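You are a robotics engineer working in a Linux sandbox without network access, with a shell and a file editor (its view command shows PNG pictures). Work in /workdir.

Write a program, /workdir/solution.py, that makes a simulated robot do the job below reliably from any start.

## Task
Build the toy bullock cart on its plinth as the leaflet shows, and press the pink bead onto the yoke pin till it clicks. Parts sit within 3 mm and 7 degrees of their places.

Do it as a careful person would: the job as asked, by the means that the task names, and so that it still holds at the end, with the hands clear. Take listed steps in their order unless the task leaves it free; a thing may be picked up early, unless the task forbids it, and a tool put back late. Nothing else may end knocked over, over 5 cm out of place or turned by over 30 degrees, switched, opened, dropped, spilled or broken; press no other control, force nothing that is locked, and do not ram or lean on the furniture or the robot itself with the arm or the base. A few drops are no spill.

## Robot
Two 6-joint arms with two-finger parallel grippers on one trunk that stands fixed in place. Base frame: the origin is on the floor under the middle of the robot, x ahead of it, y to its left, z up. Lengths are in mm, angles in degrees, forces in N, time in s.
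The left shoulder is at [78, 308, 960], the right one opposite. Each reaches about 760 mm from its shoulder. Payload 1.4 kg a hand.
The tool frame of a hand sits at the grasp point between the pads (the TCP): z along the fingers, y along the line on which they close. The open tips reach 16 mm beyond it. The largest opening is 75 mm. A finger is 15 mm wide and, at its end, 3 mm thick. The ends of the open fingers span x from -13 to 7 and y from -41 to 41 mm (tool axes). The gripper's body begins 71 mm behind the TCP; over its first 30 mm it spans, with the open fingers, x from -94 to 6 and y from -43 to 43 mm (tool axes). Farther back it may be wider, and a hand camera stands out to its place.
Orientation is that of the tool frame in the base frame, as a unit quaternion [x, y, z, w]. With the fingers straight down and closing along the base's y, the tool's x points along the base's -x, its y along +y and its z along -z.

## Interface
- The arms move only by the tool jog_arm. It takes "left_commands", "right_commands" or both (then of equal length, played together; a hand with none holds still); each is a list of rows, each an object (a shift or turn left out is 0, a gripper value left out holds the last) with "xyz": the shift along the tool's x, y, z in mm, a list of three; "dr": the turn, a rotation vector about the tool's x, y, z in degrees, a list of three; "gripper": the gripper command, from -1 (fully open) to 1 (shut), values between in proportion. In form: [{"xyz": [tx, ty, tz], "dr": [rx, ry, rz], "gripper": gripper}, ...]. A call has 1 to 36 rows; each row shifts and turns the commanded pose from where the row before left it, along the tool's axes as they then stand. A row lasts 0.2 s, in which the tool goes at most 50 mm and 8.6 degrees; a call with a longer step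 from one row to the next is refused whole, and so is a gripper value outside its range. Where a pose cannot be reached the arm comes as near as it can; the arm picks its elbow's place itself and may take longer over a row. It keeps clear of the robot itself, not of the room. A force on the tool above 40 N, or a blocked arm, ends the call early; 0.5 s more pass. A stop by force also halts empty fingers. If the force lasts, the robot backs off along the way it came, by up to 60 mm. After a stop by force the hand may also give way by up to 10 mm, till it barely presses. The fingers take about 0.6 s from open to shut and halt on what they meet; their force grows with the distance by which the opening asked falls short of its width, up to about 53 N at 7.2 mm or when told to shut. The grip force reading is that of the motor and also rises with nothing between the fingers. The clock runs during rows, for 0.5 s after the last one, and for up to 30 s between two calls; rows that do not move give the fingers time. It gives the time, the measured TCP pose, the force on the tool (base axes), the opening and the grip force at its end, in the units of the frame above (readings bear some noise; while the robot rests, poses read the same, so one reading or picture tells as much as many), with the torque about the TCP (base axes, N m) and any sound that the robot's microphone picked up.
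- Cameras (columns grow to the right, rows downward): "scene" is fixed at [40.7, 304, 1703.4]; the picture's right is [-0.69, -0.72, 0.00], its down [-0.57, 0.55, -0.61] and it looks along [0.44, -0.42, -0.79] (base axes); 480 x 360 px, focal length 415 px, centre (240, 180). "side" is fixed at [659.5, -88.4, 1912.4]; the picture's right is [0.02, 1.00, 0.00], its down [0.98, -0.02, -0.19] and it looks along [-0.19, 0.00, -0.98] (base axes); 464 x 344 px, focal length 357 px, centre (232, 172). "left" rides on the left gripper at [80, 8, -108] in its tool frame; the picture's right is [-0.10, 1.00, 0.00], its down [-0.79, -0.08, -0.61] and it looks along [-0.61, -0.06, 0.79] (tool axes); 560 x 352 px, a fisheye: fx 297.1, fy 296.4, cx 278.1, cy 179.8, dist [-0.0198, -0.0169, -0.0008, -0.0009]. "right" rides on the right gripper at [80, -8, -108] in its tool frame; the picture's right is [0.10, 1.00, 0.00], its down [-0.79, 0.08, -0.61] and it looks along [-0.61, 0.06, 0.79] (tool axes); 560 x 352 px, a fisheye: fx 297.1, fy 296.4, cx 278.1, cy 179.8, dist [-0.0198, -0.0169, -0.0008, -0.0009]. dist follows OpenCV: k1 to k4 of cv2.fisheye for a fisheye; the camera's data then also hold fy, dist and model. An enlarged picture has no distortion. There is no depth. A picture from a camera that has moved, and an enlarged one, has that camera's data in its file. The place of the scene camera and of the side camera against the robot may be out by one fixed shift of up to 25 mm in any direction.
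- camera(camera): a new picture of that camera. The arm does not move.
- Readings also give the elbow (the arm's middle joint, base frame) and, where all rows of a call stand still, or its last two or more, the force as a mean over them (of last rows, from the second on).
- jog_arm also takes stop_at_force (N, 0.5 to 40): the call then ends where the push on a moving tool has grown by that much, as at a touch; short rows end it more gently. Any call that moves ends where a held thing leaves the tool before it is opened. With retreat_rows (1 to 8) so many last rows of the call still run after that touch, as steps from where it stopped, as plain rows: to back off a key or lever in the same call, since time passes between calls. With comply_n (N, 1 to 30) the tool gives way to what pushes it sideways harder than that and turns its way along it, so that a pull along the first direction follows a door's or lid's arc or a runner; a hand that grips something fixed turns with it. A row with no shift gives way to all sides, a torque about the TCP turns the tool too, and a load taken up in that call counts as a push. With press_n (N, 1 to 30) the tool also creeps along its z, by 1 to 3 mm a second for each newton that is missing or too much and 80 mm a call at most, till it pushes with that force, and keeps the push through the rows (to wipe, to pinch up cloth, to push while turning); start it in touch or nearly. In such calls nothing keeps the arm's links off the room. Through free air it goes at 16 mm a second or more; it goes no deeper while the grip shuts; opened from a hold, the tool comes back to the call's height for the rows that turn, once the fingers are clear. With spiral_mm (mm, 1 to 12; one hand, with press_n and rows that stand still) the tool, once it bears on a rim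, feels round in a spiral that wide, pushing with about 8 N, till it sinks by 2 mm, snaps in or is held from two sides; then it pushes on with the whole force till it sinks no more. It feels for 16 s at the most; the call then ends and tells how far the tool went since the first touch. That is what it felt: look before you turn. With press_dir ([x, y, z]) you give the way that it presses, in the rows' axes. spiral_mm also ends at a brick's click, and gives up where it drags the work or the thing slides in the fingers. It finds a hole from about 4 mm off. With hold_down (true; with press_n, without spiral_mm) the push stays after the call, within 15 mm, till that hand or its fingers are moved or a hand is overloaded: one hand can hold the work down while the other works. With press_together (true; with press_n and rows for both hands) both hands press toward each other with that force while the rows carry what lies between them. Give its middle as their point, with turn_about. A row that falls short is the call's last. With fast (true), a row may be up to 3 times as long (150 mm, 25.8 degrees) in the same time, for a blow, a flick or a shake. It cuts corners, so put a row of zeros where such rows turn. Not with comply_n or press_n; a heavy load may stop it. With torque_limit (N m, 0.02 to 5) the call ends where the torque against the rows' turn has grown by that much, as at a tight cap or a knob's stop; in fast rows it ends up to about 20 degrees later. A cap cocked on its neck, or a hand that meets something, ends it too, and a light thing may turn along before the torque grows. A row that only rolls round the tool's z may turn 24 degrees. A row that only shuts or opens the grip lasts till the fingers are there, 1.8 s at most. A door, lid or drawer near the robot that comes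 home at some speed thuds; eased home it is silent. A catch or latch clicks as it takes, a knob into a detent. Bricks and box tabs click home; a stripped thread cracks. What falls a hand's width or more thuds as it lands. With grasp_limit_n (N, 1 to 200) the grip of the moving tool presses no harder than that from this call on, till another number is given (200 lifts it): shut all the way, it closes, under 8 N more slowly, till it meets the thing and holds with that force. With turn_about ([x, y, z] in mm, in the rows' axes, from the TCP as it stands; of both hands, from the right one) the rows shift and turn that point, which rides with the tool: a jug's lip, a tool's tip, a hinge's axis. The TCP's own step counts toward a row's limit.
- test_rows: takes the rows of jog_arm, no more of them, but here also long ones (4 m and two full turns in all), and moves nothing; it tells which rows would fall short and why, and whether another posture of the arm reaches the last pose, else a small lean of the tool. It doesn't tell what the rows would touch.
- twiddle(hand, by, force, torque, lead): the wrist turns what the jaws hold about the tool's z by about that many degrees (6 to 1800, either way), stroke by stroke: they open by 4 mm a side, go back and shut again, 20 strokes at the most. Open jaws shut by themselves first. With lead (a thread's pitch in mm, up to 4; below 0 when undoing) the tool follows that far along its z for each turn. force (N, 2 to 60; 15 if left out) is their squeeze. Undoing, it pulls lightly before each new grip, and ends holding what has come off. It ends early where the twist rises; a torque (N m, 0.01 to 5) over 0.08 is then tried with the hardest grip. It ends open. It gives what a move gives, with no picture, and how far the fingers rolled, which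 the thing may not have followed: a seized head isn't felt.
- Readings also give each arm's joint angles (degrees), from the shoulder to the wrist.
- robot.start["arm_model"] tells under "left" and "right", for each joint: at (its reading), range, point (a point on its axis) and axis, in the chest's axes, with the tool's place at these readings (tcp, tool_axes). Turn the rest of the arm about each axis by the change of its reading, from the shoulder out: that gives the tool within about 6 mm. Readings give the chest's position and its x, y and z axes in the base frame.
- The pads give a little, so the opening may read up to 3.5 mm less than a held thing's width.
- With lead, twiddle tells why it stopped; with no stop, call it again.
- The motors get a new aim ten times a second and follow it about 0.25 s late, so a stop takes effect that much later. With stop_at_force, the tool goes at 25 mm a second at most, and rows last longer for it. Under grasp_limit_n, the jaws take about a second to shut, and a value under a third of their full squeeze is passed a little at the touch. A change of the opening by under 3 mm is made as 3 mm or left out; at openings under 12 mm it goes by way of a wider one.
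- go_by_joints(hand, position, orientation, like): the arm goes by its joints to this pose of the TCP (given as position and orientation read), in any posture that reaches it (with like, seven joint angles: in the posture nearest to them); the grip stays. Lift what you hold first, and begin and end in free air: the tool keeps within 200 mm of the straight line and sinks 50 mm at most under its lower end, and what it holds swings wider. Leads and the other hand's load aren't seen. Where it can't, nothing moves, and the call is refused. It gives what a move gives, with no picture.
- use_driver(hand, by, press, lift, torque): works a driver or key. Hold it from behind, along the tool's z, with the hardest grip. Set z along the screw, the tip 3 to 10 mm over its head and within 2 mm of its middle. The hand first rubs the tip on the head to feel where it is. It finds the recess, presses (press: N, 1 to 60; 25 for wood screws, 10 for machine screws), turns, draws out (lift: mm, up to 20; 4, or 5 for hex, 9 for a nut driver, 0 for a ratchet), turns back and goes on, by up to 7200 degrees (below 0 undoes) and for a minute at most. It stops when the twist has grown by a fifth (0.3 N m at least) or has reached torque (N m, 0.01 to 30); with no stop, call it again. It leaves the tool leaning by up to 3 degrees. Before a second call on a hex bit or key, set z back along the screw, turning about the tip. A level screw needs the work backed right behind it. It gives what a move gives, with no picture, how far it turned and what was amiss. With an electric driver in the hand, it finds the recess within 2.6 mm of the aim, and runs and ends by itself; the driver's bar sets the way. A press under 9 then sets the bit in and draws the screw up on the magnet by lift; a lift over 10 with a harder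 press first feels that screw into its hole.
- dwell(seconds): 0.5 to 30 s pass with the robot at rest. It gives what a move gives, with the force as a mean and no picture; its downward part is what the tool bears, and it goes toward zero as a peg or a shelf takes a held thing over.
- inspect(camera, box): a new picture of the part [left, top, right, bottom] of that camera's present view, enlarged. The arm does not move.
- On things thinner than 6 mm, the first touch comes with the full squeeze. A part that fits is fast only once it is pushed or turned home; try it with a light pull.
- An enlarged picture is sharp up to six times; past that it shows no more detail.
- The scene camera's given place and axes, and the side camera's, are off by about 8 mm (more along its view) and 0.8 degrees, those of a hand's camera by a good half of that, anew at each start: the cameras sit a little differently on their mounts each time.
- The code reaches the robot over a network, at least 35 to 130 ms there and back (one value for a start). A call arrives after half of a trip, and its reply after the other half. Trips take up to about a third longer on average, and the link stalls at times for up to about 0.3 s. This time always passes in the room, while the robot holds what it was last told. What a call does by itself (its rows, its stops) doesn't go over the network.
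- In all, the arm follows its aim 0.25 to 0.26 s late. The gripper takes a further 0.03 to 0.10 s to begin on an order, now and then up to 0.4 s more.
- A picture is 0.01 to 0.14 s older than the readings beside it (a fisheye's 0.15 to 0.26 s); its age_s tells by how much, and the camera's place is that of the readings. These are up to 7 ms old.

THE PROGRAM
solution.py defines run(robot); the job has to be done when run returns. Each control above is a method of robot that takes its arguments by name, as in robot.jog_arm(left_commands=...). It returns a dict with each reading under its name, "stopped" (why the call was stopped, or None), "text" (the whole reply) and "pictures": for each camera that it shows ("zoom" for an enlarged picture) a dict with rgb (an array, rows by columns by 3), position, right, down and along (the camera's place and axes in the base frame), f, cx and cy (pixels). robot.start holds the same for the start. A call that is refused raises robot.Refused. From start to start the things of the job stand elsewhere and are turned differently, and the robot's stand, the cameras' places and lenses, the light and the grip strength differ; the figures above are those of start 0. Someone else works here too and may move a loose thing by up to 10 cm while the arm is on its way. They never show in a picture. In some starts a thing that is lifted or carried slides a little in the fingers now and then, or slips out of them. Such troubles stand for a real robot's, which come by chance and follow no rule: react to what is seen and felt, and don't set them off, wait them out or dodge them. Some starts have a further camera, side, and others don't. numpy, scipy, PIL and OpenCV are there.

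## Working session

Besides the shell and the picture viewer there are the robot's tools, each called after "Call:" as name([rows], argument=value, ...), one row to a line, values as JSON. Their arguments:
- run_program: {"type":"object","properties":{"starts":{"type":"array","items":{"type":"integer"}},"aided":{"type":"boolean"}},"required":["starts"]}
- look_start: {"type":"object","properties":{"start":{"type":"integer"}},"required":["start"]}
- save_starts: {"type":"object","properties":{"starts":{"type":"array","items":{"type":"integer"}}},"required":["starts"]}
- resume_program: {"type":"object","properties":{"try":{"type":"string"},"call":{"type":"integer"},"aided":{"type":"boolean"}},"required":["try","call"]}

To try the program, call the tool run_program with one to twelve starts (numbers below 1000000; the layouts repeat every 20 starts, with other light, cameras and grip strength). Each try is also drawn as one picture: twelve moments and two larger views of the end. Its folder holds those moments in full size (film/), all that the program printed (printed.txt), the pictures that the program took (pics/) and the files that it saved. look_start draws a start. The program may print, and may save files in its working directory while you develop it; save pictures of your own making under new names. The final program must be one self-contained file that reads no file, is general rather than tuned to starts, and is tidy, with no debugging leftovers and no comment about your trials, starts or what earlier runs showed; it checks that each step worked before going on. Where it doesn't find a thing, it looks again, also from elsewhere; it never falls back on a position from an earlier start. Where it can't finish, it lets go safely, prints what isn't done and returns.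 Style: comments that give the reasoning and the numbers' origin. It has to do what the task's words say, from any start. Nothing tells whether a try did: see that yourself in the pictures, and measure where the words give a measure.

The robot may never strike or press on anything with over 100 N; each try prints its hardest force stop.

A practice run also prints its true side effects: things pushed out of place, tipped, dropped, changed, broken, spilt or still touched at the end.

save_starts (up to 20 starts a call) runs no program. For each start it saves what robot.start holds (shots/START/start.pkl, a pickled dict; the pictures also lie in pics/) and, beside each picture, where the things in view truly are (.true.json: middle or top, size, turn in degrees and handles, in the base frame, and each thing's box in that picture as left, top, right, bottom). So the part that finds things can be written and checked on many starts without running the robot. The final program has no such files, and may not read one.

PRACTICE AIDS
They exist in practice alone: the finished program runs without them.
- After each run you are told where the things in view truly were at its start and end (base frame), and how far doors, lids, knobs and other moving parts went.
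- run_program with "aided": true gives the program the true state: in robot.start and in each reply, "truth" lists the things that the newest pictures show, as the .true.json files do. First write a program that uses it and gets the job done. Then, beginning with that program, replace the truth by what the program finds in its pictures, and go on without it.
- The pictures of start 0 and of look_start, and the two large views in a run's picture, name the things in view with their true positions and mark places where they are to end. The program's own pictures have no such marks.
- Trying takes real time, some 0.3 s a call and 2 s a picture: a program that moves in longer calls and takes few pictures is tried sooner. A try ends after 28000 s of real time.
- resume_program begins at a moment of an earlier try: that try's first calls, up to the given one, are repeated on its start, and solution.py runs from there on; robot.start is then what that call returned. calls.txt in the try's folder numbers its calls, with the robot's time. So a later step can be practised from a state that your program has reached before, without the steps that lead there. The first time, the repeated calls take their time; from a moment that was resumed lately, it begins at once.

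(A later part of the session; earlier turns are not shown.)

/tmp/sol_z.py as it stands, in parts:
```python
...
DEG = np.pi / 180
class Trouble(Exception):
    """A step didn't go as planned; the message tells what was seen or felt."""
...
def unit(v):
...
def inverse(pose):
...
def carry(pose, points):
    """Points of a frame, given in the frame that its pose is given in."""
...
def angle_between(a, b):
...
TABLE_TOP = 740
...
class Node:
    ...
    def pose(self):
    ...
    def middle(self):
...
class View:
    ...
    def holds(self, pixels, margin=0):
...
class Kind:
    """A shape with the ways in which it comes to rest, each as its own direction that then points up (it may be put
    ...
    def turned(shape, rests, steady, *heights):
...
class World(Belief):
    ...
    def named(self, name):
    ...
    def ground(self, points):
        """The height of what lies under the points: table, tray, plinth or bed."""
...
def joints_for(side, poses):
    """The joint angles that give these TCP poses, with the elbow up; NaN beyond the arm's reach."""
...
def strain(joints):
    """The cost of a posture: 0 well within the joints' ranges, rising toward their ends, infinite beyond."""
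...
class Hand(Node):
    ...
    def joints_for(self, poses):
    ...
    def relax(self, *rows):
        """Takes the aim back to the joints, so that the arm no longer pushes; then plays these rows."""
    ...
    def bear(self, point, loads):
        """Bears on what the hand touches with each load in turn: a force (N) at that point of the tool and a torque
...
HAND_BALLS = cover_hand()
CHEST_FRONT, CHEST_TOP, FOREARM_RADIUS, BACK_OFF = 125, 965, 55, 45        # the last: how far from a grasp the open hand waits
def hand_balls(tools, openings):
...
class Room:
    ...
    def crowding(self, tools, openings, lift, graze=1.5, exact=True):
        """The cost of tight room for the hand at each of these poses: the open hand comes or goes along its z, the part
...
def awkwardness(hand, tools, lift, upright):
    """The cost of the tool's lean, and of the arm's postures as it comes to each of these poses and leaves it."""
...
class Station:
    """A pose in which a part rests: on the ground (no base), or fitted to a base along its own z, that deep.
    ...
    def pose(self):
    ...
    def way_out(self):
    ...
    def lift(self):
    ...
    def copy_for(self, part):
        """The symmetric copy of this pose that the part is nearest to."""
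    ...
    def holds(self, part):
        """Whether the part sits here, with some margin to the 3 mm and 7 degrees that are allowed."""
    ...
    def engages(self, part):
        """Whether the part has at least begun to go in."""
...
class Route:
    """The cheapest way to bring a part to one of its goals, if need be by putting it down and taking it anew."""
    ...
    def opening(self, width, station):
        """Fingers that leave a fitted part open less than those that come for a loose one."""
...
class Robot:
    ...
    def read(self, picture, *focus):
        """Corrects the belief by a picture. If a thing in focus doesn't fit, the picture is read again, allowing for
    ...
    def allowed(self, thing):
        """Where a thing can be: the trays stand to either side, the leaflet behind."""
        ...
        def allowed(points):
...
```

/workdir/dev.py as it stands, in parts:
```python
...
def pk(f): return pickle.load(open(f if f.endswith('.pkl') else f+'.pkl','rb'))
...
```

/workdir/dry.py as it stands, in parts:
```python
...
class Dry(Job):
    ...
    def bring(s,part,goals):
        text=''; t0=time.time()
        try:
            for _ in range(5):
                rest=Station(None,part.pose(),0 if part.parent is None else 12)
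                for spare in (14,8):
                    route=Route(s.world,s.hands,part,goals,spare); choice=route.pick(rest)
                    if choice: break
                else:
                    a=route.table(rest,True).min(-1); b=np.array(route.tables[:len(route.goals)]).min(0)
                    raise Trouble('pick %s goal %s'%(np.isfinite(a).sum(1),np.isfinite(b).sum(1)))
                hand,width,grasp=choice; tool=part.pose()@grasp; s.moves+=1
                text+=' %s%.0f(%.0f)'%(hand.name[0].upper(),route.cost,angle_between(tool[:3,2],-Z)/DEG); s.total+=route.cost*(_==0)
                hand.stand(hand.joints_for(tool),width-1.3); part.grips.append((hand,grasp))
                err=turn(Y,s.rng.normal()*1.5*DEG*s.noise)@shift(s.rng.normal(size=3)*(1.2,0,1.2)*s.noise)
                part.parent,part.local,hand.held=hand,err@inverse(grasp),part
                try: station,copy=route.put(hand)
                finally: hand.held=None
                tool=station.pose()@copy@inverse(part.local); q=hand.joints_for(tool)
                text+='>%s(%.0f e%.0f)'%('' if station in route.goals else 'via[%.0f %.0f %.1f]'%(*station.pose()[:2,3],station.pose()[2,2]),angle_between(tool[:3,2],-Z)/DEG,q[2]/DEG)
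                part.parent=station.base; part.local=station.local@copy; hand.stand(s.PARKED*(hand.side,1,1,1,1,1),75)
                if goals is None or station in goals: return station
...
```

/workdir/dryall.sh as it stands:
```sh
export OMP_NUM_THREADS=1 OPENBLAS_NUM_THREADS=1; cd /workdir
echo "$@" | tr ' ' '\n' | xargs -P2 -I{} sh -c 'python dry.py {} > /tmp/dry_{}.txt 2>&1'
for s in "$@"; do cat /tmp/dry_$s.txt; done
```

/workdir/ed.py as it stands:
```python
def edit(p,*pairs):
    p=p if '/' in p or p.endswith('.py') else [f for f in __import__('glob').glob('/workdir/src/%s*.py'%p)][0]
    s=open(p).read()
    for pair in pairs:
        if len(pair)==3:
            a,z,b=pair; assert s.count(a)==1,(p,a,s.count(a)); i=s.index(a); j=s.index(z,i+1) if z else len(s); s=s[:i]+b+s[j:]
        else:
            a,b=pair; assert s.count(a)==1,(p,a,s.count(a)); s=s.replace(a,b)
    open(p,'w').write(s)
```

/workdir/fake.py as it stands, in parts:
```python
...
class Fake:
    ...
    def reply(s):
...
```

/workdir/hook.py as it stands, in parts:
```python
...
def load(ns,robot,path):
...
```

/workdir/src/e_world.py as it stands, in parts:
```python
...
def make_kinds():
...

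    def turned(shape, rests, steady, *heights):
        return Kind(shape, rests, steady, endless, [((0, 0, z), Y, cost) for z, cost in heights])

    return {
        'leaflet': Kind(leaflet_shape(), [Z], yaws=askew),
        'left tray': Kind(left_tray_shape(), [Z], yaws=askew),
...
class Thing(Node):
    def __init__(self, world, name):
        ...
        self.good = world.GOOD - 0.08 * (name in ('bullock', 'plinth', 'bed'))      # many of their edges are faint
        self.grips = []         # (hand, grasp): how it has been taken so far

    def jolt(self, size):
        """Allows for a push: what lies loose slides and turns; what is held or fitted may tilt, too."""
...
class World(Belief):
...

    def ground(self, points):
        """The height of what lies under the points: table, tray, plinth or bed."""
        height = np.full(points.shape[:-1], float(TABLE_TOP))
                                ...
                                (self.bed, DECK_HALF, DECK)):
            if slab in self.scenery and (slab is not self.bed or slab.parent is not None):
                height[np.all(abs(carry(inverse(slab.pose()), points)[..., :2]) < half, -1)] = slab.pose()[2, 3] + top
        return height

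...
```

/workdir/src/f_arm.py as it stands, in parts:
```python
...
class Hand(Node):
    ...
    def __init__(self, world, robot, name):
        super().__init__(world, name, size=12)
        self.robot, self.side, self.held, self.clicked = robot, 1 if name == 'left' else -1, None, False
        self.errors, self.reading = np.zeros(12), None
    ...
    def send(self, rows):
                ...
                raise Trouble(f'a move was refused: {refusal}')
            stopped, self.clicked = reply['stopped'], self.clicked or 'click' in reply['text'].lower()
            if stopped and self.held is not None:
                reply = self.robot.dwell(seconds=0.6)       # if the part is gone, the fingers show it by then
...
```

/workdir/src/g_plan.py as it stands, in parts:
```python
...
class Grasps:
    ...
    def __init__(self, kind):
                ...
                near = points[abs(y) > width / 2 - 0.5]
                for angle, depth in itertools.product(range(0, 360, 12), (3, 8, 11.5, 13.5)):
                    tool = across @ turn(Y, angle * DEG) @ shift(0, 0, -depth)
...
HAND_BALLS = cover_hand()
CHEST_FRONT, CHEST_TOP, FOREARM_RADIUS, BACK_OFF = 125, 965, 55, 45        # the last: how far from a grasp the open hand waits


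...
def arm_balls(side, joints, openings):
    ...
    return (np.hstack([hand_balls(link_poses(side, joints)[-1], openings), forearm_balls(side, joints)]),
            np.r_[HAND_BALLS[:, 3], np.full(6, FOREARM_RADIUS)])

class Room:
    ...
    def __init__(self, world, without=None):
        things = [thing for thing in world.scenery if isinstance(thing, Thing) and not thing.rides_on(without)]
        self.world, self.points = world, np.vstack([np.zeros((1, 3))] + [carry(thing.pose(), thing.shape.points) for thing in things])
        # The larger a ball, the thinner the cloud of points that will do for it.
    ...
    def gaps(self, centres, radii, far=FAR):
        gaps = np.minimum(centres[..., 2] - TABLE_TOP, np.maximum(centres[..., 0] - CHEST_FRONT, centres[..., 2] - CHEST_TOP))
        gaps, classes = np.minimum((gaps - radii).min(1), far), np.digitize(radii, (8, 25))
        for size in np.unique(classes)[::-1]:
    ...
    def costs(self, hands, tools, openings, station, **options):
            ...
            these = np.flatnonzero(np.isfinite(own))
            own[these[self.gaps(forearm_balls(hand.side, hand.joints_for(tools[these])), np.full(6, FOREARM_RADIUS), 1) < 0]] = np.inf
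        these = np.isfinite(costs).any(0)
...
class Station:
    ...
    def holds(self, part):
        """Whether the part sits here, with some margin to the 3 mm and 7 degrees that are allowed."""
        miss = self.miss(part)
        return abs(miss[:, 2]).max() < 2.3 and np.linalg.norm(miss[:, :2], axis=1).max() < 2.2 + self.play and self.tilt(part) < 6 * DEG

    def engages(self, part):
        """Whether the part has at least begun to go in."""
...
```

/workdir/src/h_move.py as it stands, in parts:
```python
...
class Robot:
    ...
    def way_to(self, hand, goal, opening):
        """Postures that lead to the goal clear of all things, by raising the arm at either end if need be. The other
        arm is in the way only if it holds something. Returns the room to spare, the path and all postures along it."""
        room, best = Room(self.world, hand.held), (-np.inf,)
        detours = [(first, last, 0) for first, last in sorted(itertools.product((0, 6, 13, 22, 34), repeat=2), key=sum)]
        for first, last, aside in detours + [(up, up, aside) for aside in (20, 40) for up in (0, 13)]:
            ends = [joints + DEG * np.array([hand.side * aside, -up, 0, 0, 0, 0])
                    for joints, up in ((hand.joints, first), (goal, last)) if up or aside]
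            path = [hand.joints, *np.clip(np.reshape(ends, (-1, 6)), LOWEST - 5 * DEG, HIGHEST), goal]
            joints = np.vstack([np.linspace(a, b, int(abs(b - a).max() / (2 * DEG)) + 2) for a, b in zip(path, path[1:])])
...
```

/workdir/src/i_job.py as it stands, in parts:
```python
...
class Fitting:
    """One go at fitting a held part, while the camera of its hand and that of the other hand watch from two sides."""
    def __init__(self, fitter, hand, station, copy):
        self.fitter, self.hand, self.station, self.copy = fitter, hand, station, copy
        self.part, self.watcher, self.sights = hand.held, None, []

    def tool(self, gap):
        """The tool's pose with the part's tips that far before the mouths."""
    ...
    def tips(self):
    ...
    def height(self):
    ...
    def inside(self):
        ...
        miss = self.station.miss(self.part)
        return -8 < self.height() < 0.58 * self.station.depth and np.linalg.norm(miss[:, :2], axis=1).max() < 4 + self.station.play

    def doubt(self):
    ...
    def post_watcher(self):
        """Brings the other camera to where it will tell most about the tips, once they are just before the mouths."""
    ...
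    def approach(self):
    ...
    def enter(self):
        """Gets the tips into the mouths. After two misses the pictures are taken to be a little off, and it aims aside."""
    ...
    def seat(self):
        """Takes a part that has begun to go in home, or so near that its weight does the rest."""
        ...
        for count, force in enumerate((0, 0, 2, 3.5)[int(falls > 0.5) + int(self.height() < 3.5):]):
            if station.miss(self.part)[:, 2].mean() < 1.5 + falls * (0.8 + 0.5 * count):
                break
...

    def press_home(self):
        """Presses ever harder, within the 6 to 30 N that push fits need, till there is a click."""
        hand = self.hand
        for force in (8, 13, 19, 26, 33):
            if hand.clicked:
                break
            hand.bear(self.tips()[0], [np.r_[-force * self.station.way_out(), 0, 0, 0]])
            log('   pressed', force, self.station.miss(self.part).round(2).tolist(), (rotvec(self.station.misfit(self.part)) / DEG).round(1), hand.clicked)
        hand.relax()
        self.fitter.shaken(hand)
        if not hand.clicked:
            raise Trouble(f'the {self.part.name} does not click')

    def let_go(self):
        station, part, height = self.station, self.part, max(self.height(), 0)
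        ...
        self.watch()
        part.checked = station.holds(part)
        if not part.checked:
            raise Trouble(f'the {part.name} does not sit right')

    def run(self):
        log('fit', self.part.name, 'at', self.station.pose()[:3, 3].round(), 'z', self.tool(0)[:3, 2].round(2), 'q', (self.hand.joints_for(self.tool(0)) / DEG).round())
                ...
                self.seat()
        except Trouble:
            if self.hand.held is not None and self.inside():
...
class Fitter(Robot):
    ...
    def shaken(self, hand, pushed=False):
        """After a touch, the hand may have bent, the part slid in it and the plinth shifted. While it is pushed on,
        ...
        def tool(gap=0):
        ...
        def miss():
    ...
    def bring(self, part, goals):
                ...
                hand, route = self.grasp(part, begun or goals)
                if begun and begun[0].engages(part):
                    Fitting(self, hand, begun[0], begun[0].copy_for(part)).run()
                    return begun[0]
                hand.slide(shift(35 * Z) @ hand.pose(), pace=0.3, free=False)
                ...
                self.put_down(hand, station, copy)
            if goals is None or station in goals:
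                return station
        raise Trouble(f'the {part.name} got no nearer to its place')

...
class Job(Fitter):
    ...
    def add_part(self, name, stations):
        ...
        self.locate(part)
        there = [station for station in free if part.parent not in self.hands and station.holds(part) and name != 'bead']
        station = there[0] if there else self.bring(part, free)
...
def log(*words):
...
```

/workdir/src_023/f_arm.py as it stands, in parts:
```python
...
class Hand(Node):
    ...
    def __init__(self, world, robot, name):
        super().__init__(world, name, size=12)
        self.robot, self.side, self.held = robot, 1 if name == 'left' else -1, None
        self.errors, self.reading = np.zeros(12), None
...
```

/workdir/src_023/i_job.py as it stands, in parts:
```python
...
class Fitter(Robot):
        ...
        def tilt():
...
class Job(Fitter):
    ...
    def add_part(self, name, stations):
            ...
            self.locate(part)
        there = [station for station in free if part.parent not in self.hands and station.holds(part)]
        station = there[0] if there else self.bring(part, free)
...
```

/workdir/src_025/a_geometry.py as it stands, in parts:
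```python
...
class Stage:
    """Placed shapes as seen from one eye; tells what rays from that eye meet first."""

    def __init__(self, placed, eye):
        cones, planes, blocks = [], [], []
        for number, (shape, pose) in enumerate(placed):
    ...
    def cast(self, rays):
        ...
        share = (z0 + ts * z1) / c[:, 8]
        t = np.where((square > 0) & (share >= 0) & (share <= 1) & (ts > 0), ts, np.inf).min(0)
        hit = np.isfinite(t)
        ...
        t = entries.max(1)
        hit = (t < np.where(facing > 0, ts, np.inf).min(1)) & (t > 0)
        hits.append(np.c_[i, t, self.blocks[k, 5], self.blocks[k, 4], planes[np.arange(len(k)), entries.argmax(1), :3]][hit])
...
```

```bash
cd /workdir; cp -r src src_027; cat > /tmp/e1.py <<'E'
import sys; sys.path.insert(0,'/workdir')
from ed import edit
edit('a',
 ('''    """Placed shapes as seen from one eye; tells what rays from that eye meet first."""
''','''    """Placed shapes as seen from one eye; tells what rays from that eye meet first."""

    NEAR = 25       # what is nearer than this is the camera's own housing
'''),
 ('(share <= 1) & (ts > 0)','(share <= 1) & (ts > self.NEAR)'),
 ('np.inf).min(1)) & (t > 0)','np.inf).min(1)) & (t > self.NEAR)'))
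edit('e',
 ('''    def turned(shape, rests, steady, *heights):
        return Kind(shape, rests, steady, endless, [((0, 0, z), Y, cost) for z, cost in heights])
''','''    def turned(shape, rests, steady, *heights):
        """A short part that lies close along a tray's side can only be taken by its ends."""
        by_ends = [(shape.middle * Z, way, 6) for way in (Z, -Z) if shape.reach < 20]
        return Kind(shape, rests, steady, endless, [((0, 0, z), Y, cost) for z, cost in heights] + by_ends)
'''),
 ('''        self.grips = []         # (hand, grasp): how it has been taken so far
''','''        self.grips = []         # (hand, grasp): how it has been taken so far
        self.must_click = name == 'bead'        # till the click has been heard
'''),
 ('''    def ground(self, points):
        """The height of what lies under the points: table, tray, plinth or bed."""''','''    def ground(self, points, without=()):
        """The height of what lies under the points: table, tray, plinth or bed."""'''),
 ('''            if slab in self.scenery and (slab is not self.bed''','''            if slab in self.scenery and slab not in without and (slab is not self.bed'''))
edit('f',
 ('''self.robot, self.side, self.held, self.clicked = robot, 1 if name == 'left' else -1, None, False''','''self.robot, self.side, self.held = robot, 1 if name == 'left' else -1, None'''),
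 ('''            stopped, self.clicked = reply['stopped'], self.clicked or 'click' in reply['text'].lower()
''','''            if self.held is not None and any(sound in str(reply.get('heard')) for sound in ('snap', 'click')):
                self.held.must_click = False
            stopped = reply['stopped'] or next((key for key in reply if 'out of reach' in key), None)
'''),
 ('''f'the {self.name} arm was {stopped}\'''','''f'a move of the {self.name} arm ended early: {stopped}\''''))
edit('g',
 ('''                for angle, depth in itertools.product(range(0, 360, 12), (3, 8, 11.5, 13.5)):''',
  '''                by_ends = kind.round and not np.any([point[:2], closing[:2]])      # then the copies go all round
                for angle, depth in itertools.product(range(0, 360, 360 if by_ends else 12), (3, 8, 11.5, 13.5)):'''),
 ('''        self.world, self.points = world, np.vstack(''','''        self.world, self.without = world, without
        self.points = np.vstack('''),
 ('''        gaps = np.minimum(centres[..., 2] - TABLE_TOP, np.maximum(centres[..., 0] - CHEST_FRONT, centres[..., 2] - CHEST_TOP))
''','''        x, y, z = np.moveaxis(centres, -1, 0)
        gaps = np.min([z - self.world.ground(centres, (self.without, self.world.bed)), np.maximum(x - CHEST_FRONT, z - CHEST_TOP),
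                       np.sqrt((x - SHOULDER[0]) ** 2 + (abs(y) - SHOULDER[1]) ** 2 + (z - SHOULDER[2]) ** 2) - LIMB_RADIUS], 0)
'''),
 ('''CHEST_FRONT, CHEST_TOP, FOREARM_RADIUS, BACK_OFF = 125, 965, 55, 45        # the last: how far from a grasp the open hand waits
''','''CHEST_FRONT, CHEST_TOP, SHOULDER, LIMB_RADIUS = 125, 965, (75, 305, 975), 55
BACK_OFF = 45       # how far from a grasp the open hand waits
'''),
 ('np.r_[HAND_BALLS[:, 3], np.full(6, FOREARM_RADIUS)]','np.r_[HAND_BALLS[:, 3], np.full(6, LIMB_RADIUS)]'),
 ('np.full(6, FOREARM_RADIUS), 1)','np.full(6, LIMB_RADIUS), 1)'),
 ('''        miss = self.miss(part)
        return abs(miss[:, 2]).max() < 2.3 and np.linalg.norm(miss[:, :2], axis=1).max() < 2.2 + self.play and self.tilt(part) < 6 * DEG
''','''        miss = self.miss(part)
        return (abs(miss[:, 2]).max() < 2.3 and np.linalg.norm(miss[:, :2], axis=1).max() < 2.2 + self.play
                and self.tilt(part) < 6 * DEG and not part.must_click)
'''))
edit('h',
 ('''        detours = [(first, last, 0) for first, last in sorted(itertools.product((0, 6, 13, 22, 34), repeat=2), key=sum)]
        for first, last, aside in detours + [(up, up, aside) for aside in (20, 40) for up in (0, 13)]:
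            ends = [joints + DEG * np.array([hand.side * aside, -up, 0, 0, 0, 0])
                    for joints, up in ((hand.joints, first), (goal, last)) if up or aside]
''','''        detours = [(first, last, 0, 0) for first, last in sorted(itertools.product((0, 6, 13, 22, 34), repeat=2), key=sum)]
        detours += [(up, up, aside, out) for aside, out in ((0, 20), (0, 40), (20, 0), (40, 0), (30, 30)) for up in (0, 13)]
        for first, last, aside, out in detours:
            ends = [joints + DEG * np.array([hand.side * aside, -up, -out, 0, 0, 0])
                    for joints, up in ((hand.joints, first), (goal, last)) if up or aside or out]
'''),
 ('by raising the arm at either end if need be. The other','by raising or unfolding the arm if need be. The other'))
edit('i',
 ('''        self.part, self.watcher, self.sights = hand.held, None, []
''','''        self.part, self.watcher, self.sights, self.pressed = hand.held, None, [], False
'''),
 ('''        return -8 < self.height() < 0.58 * self.station.depth and np.linalg.norm(miss[:, :2], axis=1).max() < 4 + self.station.play
''','''        return self.pressed or (-8 < self.height() < 0.58 * self.station.depth
                                and np.linalg.norm(miss[:, :2], axis=1).max() < 4 + self.station.play)
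'''),
 ('''< 1.5 + falls * (0.8 + 0.5 * count):''','''< 1.5 + falls * (0.8 + 0.5 * count) + 2 * self.part.must_click:'''),
 ('    def press_home(self):','    def let_go(self):','''    def press_home(self):
        """Presses ever harder, within the 6 to 30 N that push fits need, till there is a click."""
        hand, self.pressed = self.hand, True
        for force in (11, 16, 20, 24, 29, 34):
            if self.part.must_click:
                hand.bear(self.tips()[0], [np.r_[-force * self.station.way_out(), 0, 0, 0]])
                log('   pressed', force, self.station.miss(self.part).round(2).tolist(), self.part.must_click)
        hand.relax()
        self.fitter.shaken(hand)
        if self.part.must_click:
            raise Trouble(f'the {self.part.name} does not click')

'''),
 ('''        part.checked = station.holds(part)
''','''        part.checked = station.engages(part) if part.must_click else station.holds(part)
'''),
 ('    def run(self):','        except Trouble:','''    def run(self, begun=False):
        """Fits the part, or only takes it home if it has begun to go in. From the side the wrist is too soft
        to press; a part that has to click is then left on its pin, to be taken anew from above."""
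        log('fit', self.part.name, 'at', self.station.pose()[:3, 3].round(), 'z', self.tool(0)[:3, 2].round(2), 'q', (self.hand.joints_for(self.tool(0)) / DEG).round())
        if not begun:
            self.approach()
        try:
            if not begun:
                self.enter()
            elif not self.part.must_click:
                self.post_watcher()
            if self.part.must_click and (begun or angle_between(self.hand.pose()[:3, 2], -Z) < 25 * DEG):
                self.press_home()
            else:
                self.seat()
'''),
 ('''                if begun and begun[0].engages(part):
                    Fitting(self, hand, begun[0], begun[0].copy_for(part)).run()
''','''                if begun and (part.must_click or begun[0].engages(part)):
                    Fitting(self, hand, begun[0], begun[0].copy_for(part)).run(begun=True)
'''),
 ('''            if goals is None or station in goals:
                return station
''','''            if goals is None or (station in goals and not part.must_click):
                return station
'''),
 ("station.holds(part) and name != 'bead']","station.holds(part)]"))
E
python /tmp/e1.py; grep -n "clicked\|FOREARM_R" src/*; sed -n '/    def run(self, begun/,/^class Fitter/p' src/i_job.py; sed -n '/    def grasp(self/,/def see_roll/p' src/i_job.py | tail -n 22; cat build.py
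```

```text
    def run(self, begun=False):
        """Fits the part, or only takes it home if it has begun to go in. From the side the wrist is too soft
        to press; a part that has to click is then left on its pin, to be taken anew from above."""
        log('fit', self.part.name, 'at', self.station.pose()[:3, 3].round(), 'z', self.tool(0)[:3, 2].round(2), 'q', (self.hand.joints_for(self.tool(0)) / DEG).round())
        if not begun:
            self.approach()
        try:
            if not begun:
                self.enter()
            elif not self.part.must_click:
                self.post_watcher()
            if self.part.must_click and (begun or angle_between(self.hand.pose()[:3, 2], -Z) < 25 * DEG):
                self.press_home()
            else:
                self.seat()
        except Trouble:
            if self.hand.held is not None and self.inside():
                self.let_go()
            elif self.hand.held is not None:
                self.hand.withdraw(max(20 - self.gap(), 10) * self.station.way_out(), 0.2)
                self.fitter.shaken(self.hand)
            raise
        self.let_go()


class Fitter(Robot):
        hand.slide(*[tool(0.8 * BACK_OFF)] * aside, tool(11), tool(2), pace=[0.5] * (1 + aside) + [GENTLY])
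        for _ in range(3):
            part.jolt(0.3)
            if self.look(hand.camera, near_fingers(hand, part), part).support.get(part, 0) < World.FAIR - 0.05:
                raise Trouble(f'the {part.name} is not between the fingers')
            moved = hand.trim(np.zeros((1, 3)), tool()[None, :3, 3], 1.8)
            if moved < 6 or np.linalg.norm(miss()) < 3.5 < moved == np.inf:
                break
        else:
            raise Trouble(f'the fingers do not get round the {part.name}')
        aside = miss()[1]
        log('  grasp error', miss().round(1), (rotvec(inverse(hand.pose()) @ tool()) / DEG).round(1))
        hand.grip(0)
        log('  width', hand.width)
        if not -4.5 < hand.width - width < 2.5:         # the pads give by up to 3.5 mm
            raise Trouble(f'the fingers closed to {hand.width:.0f} mm on the {part.name}, not to {width:.0f} mm')
        part.hand_over(hand)
        part.local, part.checked, hand.held = shift(-aside * Y) @ part.local, True, part
        part.loosen(3, np.array([0.8, 1, 0.8]))
        return hand, route

    def see_roll(self, hand, bar):
import sys,dev
tail=open(sys.argv[1]).read() if len(sys.argv)>1 else ''
open('/workdir/solution.py','w').write(dev.source()+tail)
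```

```bash
cd /workdir; cat > /tmp/e2.py <<'E'
import sys; sys.path.insert(0,'/workdir')
from ed import edit
edit('g',
 ('''        """Whether the part sits here, with some margin to the 3 mm and 7 degrees that are allowed."""
        miss = self.miss(part)
        return (abs(miss[:, 2]).max() < 2.3 and np.linalg.norm(miss[:, :2], axis=1).max() < 2.2 + self.play
                and self.tilt(part) < 6 * DEG and not part.must_click)
''','''        """Whether the part sits here, with some margin to the 3 mm and 7 degrees that are allowed."""
        if part.name == 'bead':     # loose, it sits only 2 mm higher
            return not part.must_click
        miss = self.miss(part)
        return abs(miss[:, 2]).max() < 2.3 and np.linalg.norm(miss[:, :2], axis=1).max() < 2.2 + self.play and self.tilt(part) < 6 * DEG
'''))
E
python /tmp/e2.py; sed -i 's/                part.parent=station.base; part.local=station.local@copy;/                part.must_click=part.must_click and station not in (goals or []); part.parent=station.base; part.local=station.local@copy;/' dry.py; cat /tmp/dry_19.txt | cut -c1-1400; time bash dryall.sh 8 9 | cut -c1-1400; python - <<'E'
import sys; sys.path.insert(0,'/workdir')
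import dev,numpy as np
np.set_printoptions(suppress=True,precision=2,linewidth=200)
LL=dev.pk('/workdir/layouts')
for s in range(20):
    L=LL[s]; out=[]
    for k,v in L.items():
        if k!='tb' and v[0] in('bead','linchpin','driver','churn','bullock'):
            p=v[1][:3,3]; g=[]
            for t in (2,3):
                q=np.linalg.inv(L[t][1])@np.r_[p,1]; g.append((abs(q[:2])-(140,135)).max())
            out.append('%s(%.0f,%.0f z%.1f g%.0f)'%(v[0][:3],p[0],p[1],v[1][2,2],min(g)))
    print(s,' '.join(out))
E
```

```text
== 19 moves 21 total 92 fails ['bullock'] 76 s
   plinth to [486. -15. 740.] [  0.   0. -34.] cost 222 stay 383 of 26 | bead*: L10(25)>(1 e70) | plinth: R5(30)>(29 e56) | bullock: R8(19)>via[490 -336 1.0](19 e83) R0(16)>(16 e75) | bullock: FAIL pick [0 0] goal [180 176] | bed: L5(18)>(16 e69) | wheel: L0(6)>(8 e69) | wheel: L0(6)>(8 e70) | linchpin: L5(8)>(9 e66) | linchpin: L1(4)>(6 e63) | driver: R6(7)>(76 e136) | churn: R8(31)>(66 e91) | yellow: R1(30)>(30 e93) | yellow: R2(30)>(32 e73) | red: R0(6)>(5 e71) | red: R0(6)>(4 e63) | red: R1(18)>(17 e66) | red: R2(42)>(43 e74) | rail: R3(6)>(9 e69) | rail: R10(13)>(13 e68) | yoke: R15(28)>(28 e56) | bead: L9(24)>(67 e75)
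== 8 moves 24 total 113 fails [] 67 s
   plinth to [442.  -4. 740.] [  0.   0. -20.] cost 123 stay 247 of 96 | plinth: L0(6)>(3 e55) | bullock: R0(16)>(15 e71) | bullock: R27(49)>via[404 203 0.0](49 e66) L16(30)>via[530 144 1.0](60 e135) L0(18)>(18 e56) | bed: L2(6)>(5 e71) | wheel: L0(3)>(3 e75) | wheel: L0(6)>(18 e93) | linchpin: L23(12)>via[480 304 0.0](12 e91) L8(24)>(64 e90) | linchpin: L2(7)>(4 e63) | driver: R10(12)>(78 e139) | churn: R0(6)>(5 e65) | yellow: R1(18)>(16 e67) | yellow: R1(30)>(31 e97) | red: R0(6)>(6 e78) | red: R0(6)>(9 e69) | red: R0(6)>(7 e85) | red: R1(18)>(18 e69) | rail: R4(6)>(4 e72) | rail: R4(6)>(2 e87) | yoke: R7(30)>(33 e63) | bead: L30(23)>via[480 290 0.0](1 e75) L7(24)>(65 e68)
== 9 moves 23 total 69 fails [] 60 s
   plinth to [390.  31. 740.] [  0.   0. -20.] cost 73 stay 134 of 95 | bullock*: R4(2)>(1 e86) | plinth: L0(6)>(8 e90) | bullock: R19(48)>via[464 -320 1.0](43 e81) R4(6)>(6 e56) | bullock: R0(7)>(5 e68) | bed: L0(6)>(7 e92) | wheel: L0(3)>(3 e96) | wheel: L0(3)>(4 e90) | linchpin: L1(4)>(9 e116) | linchpin: L1(6)>(6 e85) | driver: R0(5)>(6 e75) | churn: R13(5)>via[489 -304 -0.1](5 e76) R5(44)>(52 e135) | yellow: R1(18)>(18 e73) | yellow: R1(30)>(31 e111) | red: R0(6)>(6 e80) | red: R0(6)>(6 e65) | red: R0(6)>(6 e91) | red: R1(18)>(16 e70) | rail: R3(6)>(5 e88) | rail: R3(6)>(5 e71) | yoke: R6(30)>(29 e72) | bead: R13(19)>(79 e134)
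0 bul(689,-438 z1.0 g-10) bul(505,-545 z0.6 g19) dri(442,-550 z0.0 g19) chu(378,-361 z-0.1 g34) bea(487,65 z0.0 g16) lin(542,373 z1.0 g22) lin(416,55 z1.0 g26)
1 bul(549,-448 z1.0 g-22) bul(688,-392 z1.0 g-13) dri(394,-297 z-0.0 g17) chu(366,-361 z-0.2 g51) bea(411,125 z0.1 g19) lin(442,191 z1.0 g-36) lin(537,113 z1.0 g39)
2 bul(609,-426 z1.0 g-19) bul(510,-366 z1.0 g-74) dri(386,-140 z0.0 g23) chu(453,-478 z-0.2 g41) bea(356,293 z-0.1 g-1) lin(386,473 z1.0 g24) lin(490,464 z1.0 g15)
3 bul(623,-451 z1.0 g-15) bul(510,-440 z1.0 g-74) dri(389,-525 z0.1 g15) chu(691,-545 z1.0 g56) bea(429,286 z1.0 g-19) lin(503,370 z1.0 g19) lin(469,56 z1.0 g25)
4 bul(622,-497 z0.0 g23) bul(482,-504 z-0.0 g32) dri(697,-287 z0.0 g14) chu(454,-386 z1.0 g-53) bea(421,250 z0.3 g-15) lin(425,423 z0.0 g25) lin(376,106 z0.0 g31)
5 bul(629,-364 z1.0 g-66) bul(521,-419 z1.0 g-36) dri(489,-467 z-0.0 g3) chu(606,-494 z1.0 g56) bea(499,216 z0.1 g-34) lin(529,416 z1.0 g28) lin(445,373 z1.0 g16)
6 bul(548,-470 z1.0 g-46) bul(712,-537 z0.1 g32) dri(422,-607 z-0.0 g100) chu(379,-358 z-0.1 g35) bea(464,96 z-0.0 g-23) lin(396,226 z1.0 g15) lin(525,372 z0.0 g27)
7 bul(466,-355 z1.0 g-73) dri(369,-445 z-0.0 g20) chu(417,-342 z1.0 g-55) bea(353,216 z0.4 g1) lin(385,380 z1.0 g-31) lin(505,472 z1.0 g22)
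8 bul(644,-367 z0.1 g30) chu(388,-330 z1.0 g-55) bea(627,196 z0.3 g17) lin(358,173 z1.0 g51) lin(333,404 z0.0 g27) bul(515,-377 z1.0 g-36) dri(398,-441 z-0.0 g26)
9 chu(271,-255 z-0.1 g42) bea(388,-422 z0.0 g23) lin(481,214 z1.0 g16) lin(462,517 z1.0 g17) bul(341,-96 z0.0 g36) bul(540,-348 z1.0 g-40) dri(380,-367 z1.0 g-32)
10 bul(617,-360 z1.0 g-7) bul(349,-329 z0.0 g18) dri(545,-376 z0.1 g7) chu(421,-289 z1.0 g-55) bea(410,381 z-0.0 g-54) lin(409,205 z1.0 g24) lin(373,522 z1.0 g22)
11 bul(489,-488 z1.0 g-33) bul(613,-439 z1.0 g-14) dri(394,-550 z-0.0 g21) chu(401,-442 z1.0 g-55) bea(420,71 z0.0 g29) lin(522,81 z0.0 g19) lin(428,372 z1.0 g2)
12 bul(570,-384 z1.0 g-15) bul(604,-197 z0.0 g20) dri(329,-439 z-0.0 g17) chu(256,-263 z-0.3 g49) bea(324,373 z0.2 g-19) lin(348,467 z1.0 g16) lin(304,470 z1.0 g19)
13 bul(431,-387 z1.0 g-37) bul(615,-420 z1.0 g-4) dri(458,-479 z0.1 g56) chu(426,-443 z1.0 g19) bea(362,186 z0.0 g43) lin(484,464 z1.0 g15) lin(423,474 z1.0 g26)
14 bul(507,-436 z1.0 g14) bul(672,-318 z1.0 g-12) dri(368,-435 z0.1 g36) chu(459,-337 z1.0 g-56) bea(456,216 z0.0 g-38) lin(382,323 z0.0 g27) lin(405,470 z1.0 g21)
15 bul(592,-272 z1.0 g-82) bul(514,-386 z1.0 g23) dri(661,-381 z0.1 g20) chu(447,-279 z1.0 g-52) bea(419,234 z0.0 g20) lin(492,206 z1.0 g42) lin(485,546 z0.0 g26)
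16 bul(442,-436 z0.0 g10) dri(338,-444 z-0.0 g23) chu(270,-368 z-0.1 g46) lin(339,393 z1.0 g-28) lin(325,159 z1.0 g34) bul(587,-465 z0.6 g31) bea(317,495 z0.0 g31)
17 bul(452,-358 z1.0 g-71) bul(603,-363 z0.6 g25) dri(356,-133 z-0.0 g21) chu(376,-468 z-0.2 g43) bea(567,157 z0.1 g22) lin(299,282 z1.0 g9) lin(309,163 z1.0 g19)
18 bul(691,-389 z1.0 g18) bul(510,-340 z1.0 g-32) chu(370,-307 z-0.1 g38) bea(666,204 z-0.0 g28) lin(504,537 z0.0 g27) lin(402,362 z1.0 g1) dri(380,-388 z0.0 g29)
19 bul(723,-393 z0.0 g37) bul(546,-343 z1.0 g-77) dri(433,-432 z0.1 g14) chu(365,-248 z-0.1 g44) bea(446,124 z0.4 g6) lin(397,335 z1.0 g5) lin(404,422 z1.0 g23)
real	1m7.984s
user	2m5.974s
sys	0m1.225s
```

```bash
cd /workdir; cat > /tmp/t2.py <<'E'
import sys; sys.path.insert(0,'/workdir'); sys.argv=['x']
exec(open('/workdir/dry.py').read().split("if __name__")[0])
for s in (6,19,0,1,18,8):
    job=Dry(s); W=job.world; h=job.hands[1]
    part=max(W.named('bullock'),key=lambda p:p.middle()[0]); P=part.pose()
    rad=unit((part.middle()-(60,-300,0))*(1,1,0))
    print(s,part.middle(),'x axis',P[:3,0],'z axis',P[:3,2],'radial',rad,'in tray',carry(inverse(W.right_tray.pose()),part.middle()))
    route=Route(W,job.hands,part,[],8); st=Station(None,P,0)
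    tools=(P@route.grasps.tools).reshape(-1,4,4); op=route.opening(route.grasps.widths,st)
    q=h.joints_for(tools); a=awkwardness(h,tools,st.lift(),1)
    print('  n',len(tools),'ik',np.isfinite(strain(q)).sum(),'awk',np.isfinite(a).sum())
    ok=np.isfinite(a); c=hand_balls(tools[ok],op[ok]); g=route.room.gaps(c,HAND_BALLS[:,3],8)
    o=np.argsort(-g)[:6]
    for k in o:
        i=np.flatnonzero(ok)[k]; low=(c[k,:,2]-740-HAND_BALLS[:,3]); 
        print('   gap %.1f'%g[k],'awk %.1f'%a[i],'q',(q[i]/DEG).round(),'lean %.0f'%(angle_between(tools[i,:3,2],-Z)/DEG),'grasp',route.grasps.tools[i,0,:3,3].round(),'low %.1f'%low.min(),HAND_BALLS[low.argmin(),:3].round(),'crowd',route.room.crowding(tools[i:i+1],op[i:i+1],st.lift()))
E
python /tmp/t2.py; python tile.py v/a.png 2 2 shots/6/pics/000_scene.png shots/19/pics/000_scene.png 2>&1 | tail -n 1; ls shots/6 shots/6/pics
```

```text
6 [ 756.93 -543.37  753.03] x axis [0.45 0.9  0.01] z axis [ 0.89 -0.44  0.08] radial [ 0.94 -0.33  0.  ] in tray [ 216.49 -146.22   -3.12]
  n 1922 ik 0 awk 0
19 [ 768.27 -393.5   754.07] x axis [ 0.32 -0.95 -0.02] z axis [0.95 0.32 0.03] radial [ 0.99 -0.13  0.  ] in tray [ 221.76 -104.17   -2.11]
  n 1922 ik 136 awk 136
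   gap -45.7 awk 4.8 q [  6.  95.  44. -37. -29. -92.] lean 80 grasp [-29.  -2.  42.] low -37.1 [-84.  39. -83.] crowd [inf]
   gap -46.6 awk 5.8 q [  5.  96.  40. -34. -29. -92.] lean 80 grasp [-26.  -1.  45.] low -38.0 [-84.  39. -83.] crowd [inf]
   gap -57.5 awk 7.7 q [ -1. 103.  38. -52. -10. -88.] lean 91 grasp [ 7.  0. 45.] low -45.2 [ -3.  39. -83.] crowd [inf]
   gap -60.1 awk 8.1 q [  6. 103.  37. -50. -29. -88.] lean 91 grasp [-33.   0.  38.] low -44.1 [ -3.  39. -83.] crowd [inf]
   gap -60.6 awk 5.2 q [  2.  99.  46. -56. -13. -88.] lean 91 grasp [-26.   0.  45.] low -44.6 [ -3.  39. -83.] crowd [inf]
   gap -60.8 awk 4.4 q [  2.  97.  52. -60. -14. -88.] lean 91 grasp [-30.   0.  38.] low -44.8 [ -3.  39. -83.] crowd [inf]
0 [ 676.65 -431.63  798.35] x axis [-0.91  0.42  0.01] z axis [0.01 0.   1.  ] radial [ 0.98 -0.21  0.  ] in tray [117.71 -54.65  42.34]
  n 1922 ik 104 awk 83
   gap 8.0 awk 1.4 q [-10.  61.  65.   1. -12.   9.] lean 53 grasp [-3.  0. 54.] low 49.4 [  84.    6. -114.] crowd [0.]
   gap 8.0 awk 1.4 q [-10.  61.  66.   1. -12.   9.] lean 53 grasp [-1.  0. 55.] low 50.6 [  84.    6. -114.] crowd [0.]
   gap 8.0 awk 1.5 q [ -6.  65.  59.   5. -24.  -1.] lean 55 grasp [-3. -2. 54.] low 47.6 [  84.    6. -114.] crowd [0.]
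   gap 8.0 awk 1.5 q [ -6.  64.  60.   5. -24.  -1.] lean 55 grasp [-1. -2. 55.] low 48.8 [  84.    6. -114.] crowd [0.]
   gap 8.0 awk 3.8 q [-23.  74.  42.  18.  33.  32.] lean 54 grasp [-4.  8. 55.] low 45.0 [ 5. -0. 14.] crowd [0.]
   gap 8.0 awk 4.1 q [-23.  75.  41.  18.  33.  32.] lean 54 grasp [-5.  7. 54.] low 43.8 [ 5. -0. 14.] crowd [0.]
1 [ 699.05 -400.8   798.13] x axis [ 0.78 -0.62  0.  ] z axis [0.   0.01 1.  ] radial [ 0.99 -0.16  0.  ] in tray [138.28 -77.6   41.99]
  n 1922 ik 304 awk 288
   gap 8.0 awk 1.5 q [  3.  62.  62.  14. -41.  17.] lean 56 grasp [-35.   2.  55.] low 46.9 [  84.    6. -114.] crowd [0.]
   gap 8.0 awk 1.5 q [  3.  63.  62.  14. -41.  17.] lean 56 grasp [-33.   2.  54.] low 45.7 [  84.    6. -114.] crowd [0.]
   gap 8.0 awk 1.5 q [  2.  63.  61.  14. -40.  17.] lean 56 grasp [-30.   1.  52.] low 43.8 [  84.    6. -114.] crowd [0.]
   gap 8.0 awk 1.5 q [  2.  64.  60.  14. -40.  17.] lean 56 grasp [-26.   0.  49.] low 40.9 [  84.    6. -114.] crowd [0.]
   gap 8.0 awk 1.4 q [ -2.  60.  69.   4. -29.  23.] lean 54 grasp [-14.   0.  49.] low 42.5 [  84.    6. -114.] crowd [0.]
   gap 8.0 awk 1.4 q [ -1.  59.  70.   4. -30.  24.] lean 54 grasp [-18.   0.  52.] low 45.5 [  84.    6. -114.] crowd [0.]
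18 [ 676.93 -389.95  783.11] x axis [-0.99 -0.11  0.01] z axis [0.01 0.01 1.  ] radial [ 0.99 -0.14  0.  ] in tray [ 128.51 -154.19   27.  ]
  n 1922 ik 108 awk 94
   gap 8.0 awk 1.4 q [-11.  62.  68.  -2.  13. -11.] lean 53 grasp [-3.  0. 54.] low 34.5 [  84.    6. -114.] crowd [0.]
   gap 8.0 awk 1.4 q [-11.  61.  69.  -2.  13. -11.] lean 53 grasp [-1.  0. 55.] low 35.7 [  84.    6. -114.] crowd [0.]
   gap 8.0 awk 4.8 q [-10.  73.  39.  28.  10. -13.] lean 41 grasp [-7.  0. 53.] low 37.1 [ 5.  0. 14.] crowd [0.]
   gap 8.0 awk 4.1 q [-10.  72.  41.  28.  10. -13.] lean 41 grasp [-4.  0. 56.] low 39.7 [ 5.  0. 14.] crowd [0.]
   gap 8.0 awk 3.8 q [-10.  71.  42.  27.  10. -13.] lean 41 grasp [-3.  0. 58.] low 41.2 [ 5.  0. 14.] crowd [0.]
   gap 8.0 awk 1.5 q [ -7.  60.  74.  -8.   2. -20.] lean 55 grasp [-3. -2. 54.] low 32.8 [  84.    6. -114.] crowd [0.]
8 [ 651.23 -411.57  755.46] x axis [-0.88 -0.48 -0.01] z axis [ 0.48 -0.87  0.12] radial [ 0.98 -0.19  0.  ] in tray [ 177.14 -135.52   -0.44]
  n 1922 ik 132 awk 59
   gap 7.5 awk 1.2 q [-15.  64.  66.   8.  28. -36.] lean 49 grasp [-2. -9. 48.] low 7.5 [ 5.  0. 14.] crowd [0.05]
   gap 4.4 awk 1.3 q [ -7.  69.  50.  29.  -2. -41.] lean 32 grasp [  2. -12.  44.] low 4.4 [ 5.  0. 14.] crowd [0.75]
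   gap 3.1 awk 1.2 q [-12.  57.  82.  -2.  26. -33.] lean 49 grasp [  7. -14.   3.] low 8.1 [ 5.  0. 14.] crowd [inf]
   gap 2.7 awk 1.4 q [ -7.  70.  49.  29.  -2. -41.] lean 32 grasp [  2. -10.  45.] low 2.7 [ 5.  0. 14.] crowd [1.43]
   gap 2.2 awk 1.2 q [-12.  57.  81.  -2.  25. -33.] lean 49 grasp [  4. -11.   3.] low 5.8 [ 5.  0. 14.] crowd [inf]
   gap 1.7 awk 1.2 q [-12.  56.  83.  -2.  26. -34.] lean 49 grasp [  8. -15.   3.] low 9.5 [ 5.  0. 14.] crowd [inf]
shots/6:
pics
start.pkl

shots/6/pics:
000_left.json
000_left.png
000_left.true.json
000_right.json
000_right.png
000_right.true.json
000_scene.json
000_scene.png
000_scene.true.json
000_side.json
000_side.png
000_side.true.json
```

```bash
cd /workdir; python - <<'E'
import json
for s in (6,19):
    for cam in ('scene','side'):
        try: t=json.load(open(f'shots/{s}/pics/000_{cam}.true.json'))
        except Exception as e: print(e); continue
        t=t if isinstance(t,list) else t.get('things',t)
        for x in t:
            if any(w in x['name'] for w in ('ull','ox','tray','river')): print(s,cam,x)
E
```

```text
6 scene {'name': 'wooden bullock', 'centre': [760.0, -540.0, 753.0], 'size': [108.0, 28.0, 85.0], 'yaw': 63.0, 'tilt': 90, 'foot_top_z': [739.0, 768.0], 'box': [70, 267, 116, 315]}
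6 side {'name': 'wooden bullock', 'centre': [760.0, -540.0, 753.0], 'size': [108.0, 28.0, 85.0], 'yaw': 63.0, 'tilt': 90, 'foot_top_z': [739.0, 768.0], 'box': [265, 58, 293, 77]}
19 scene {'name': 'wooden bullock', 'centre': [767.0, -397.0, 753.0], 'size': [108.0, 28.0, 85.0], 'yaw': -72.0, 'tilt': 90, 'foot_top_z': [739.0, 768.0], 'box': [55, 205, 103, 232]}
19 side {'name': 'wooden bullock', 'centre': [767.0, -397.0, 753.0], 'size': [108.0, 28.0, 85.0], 'yaw': -72.0, 'tilt': 90, 'foot_top_z': [739.0, 768.0], 'box': [271, 64, 298, 97]}
```

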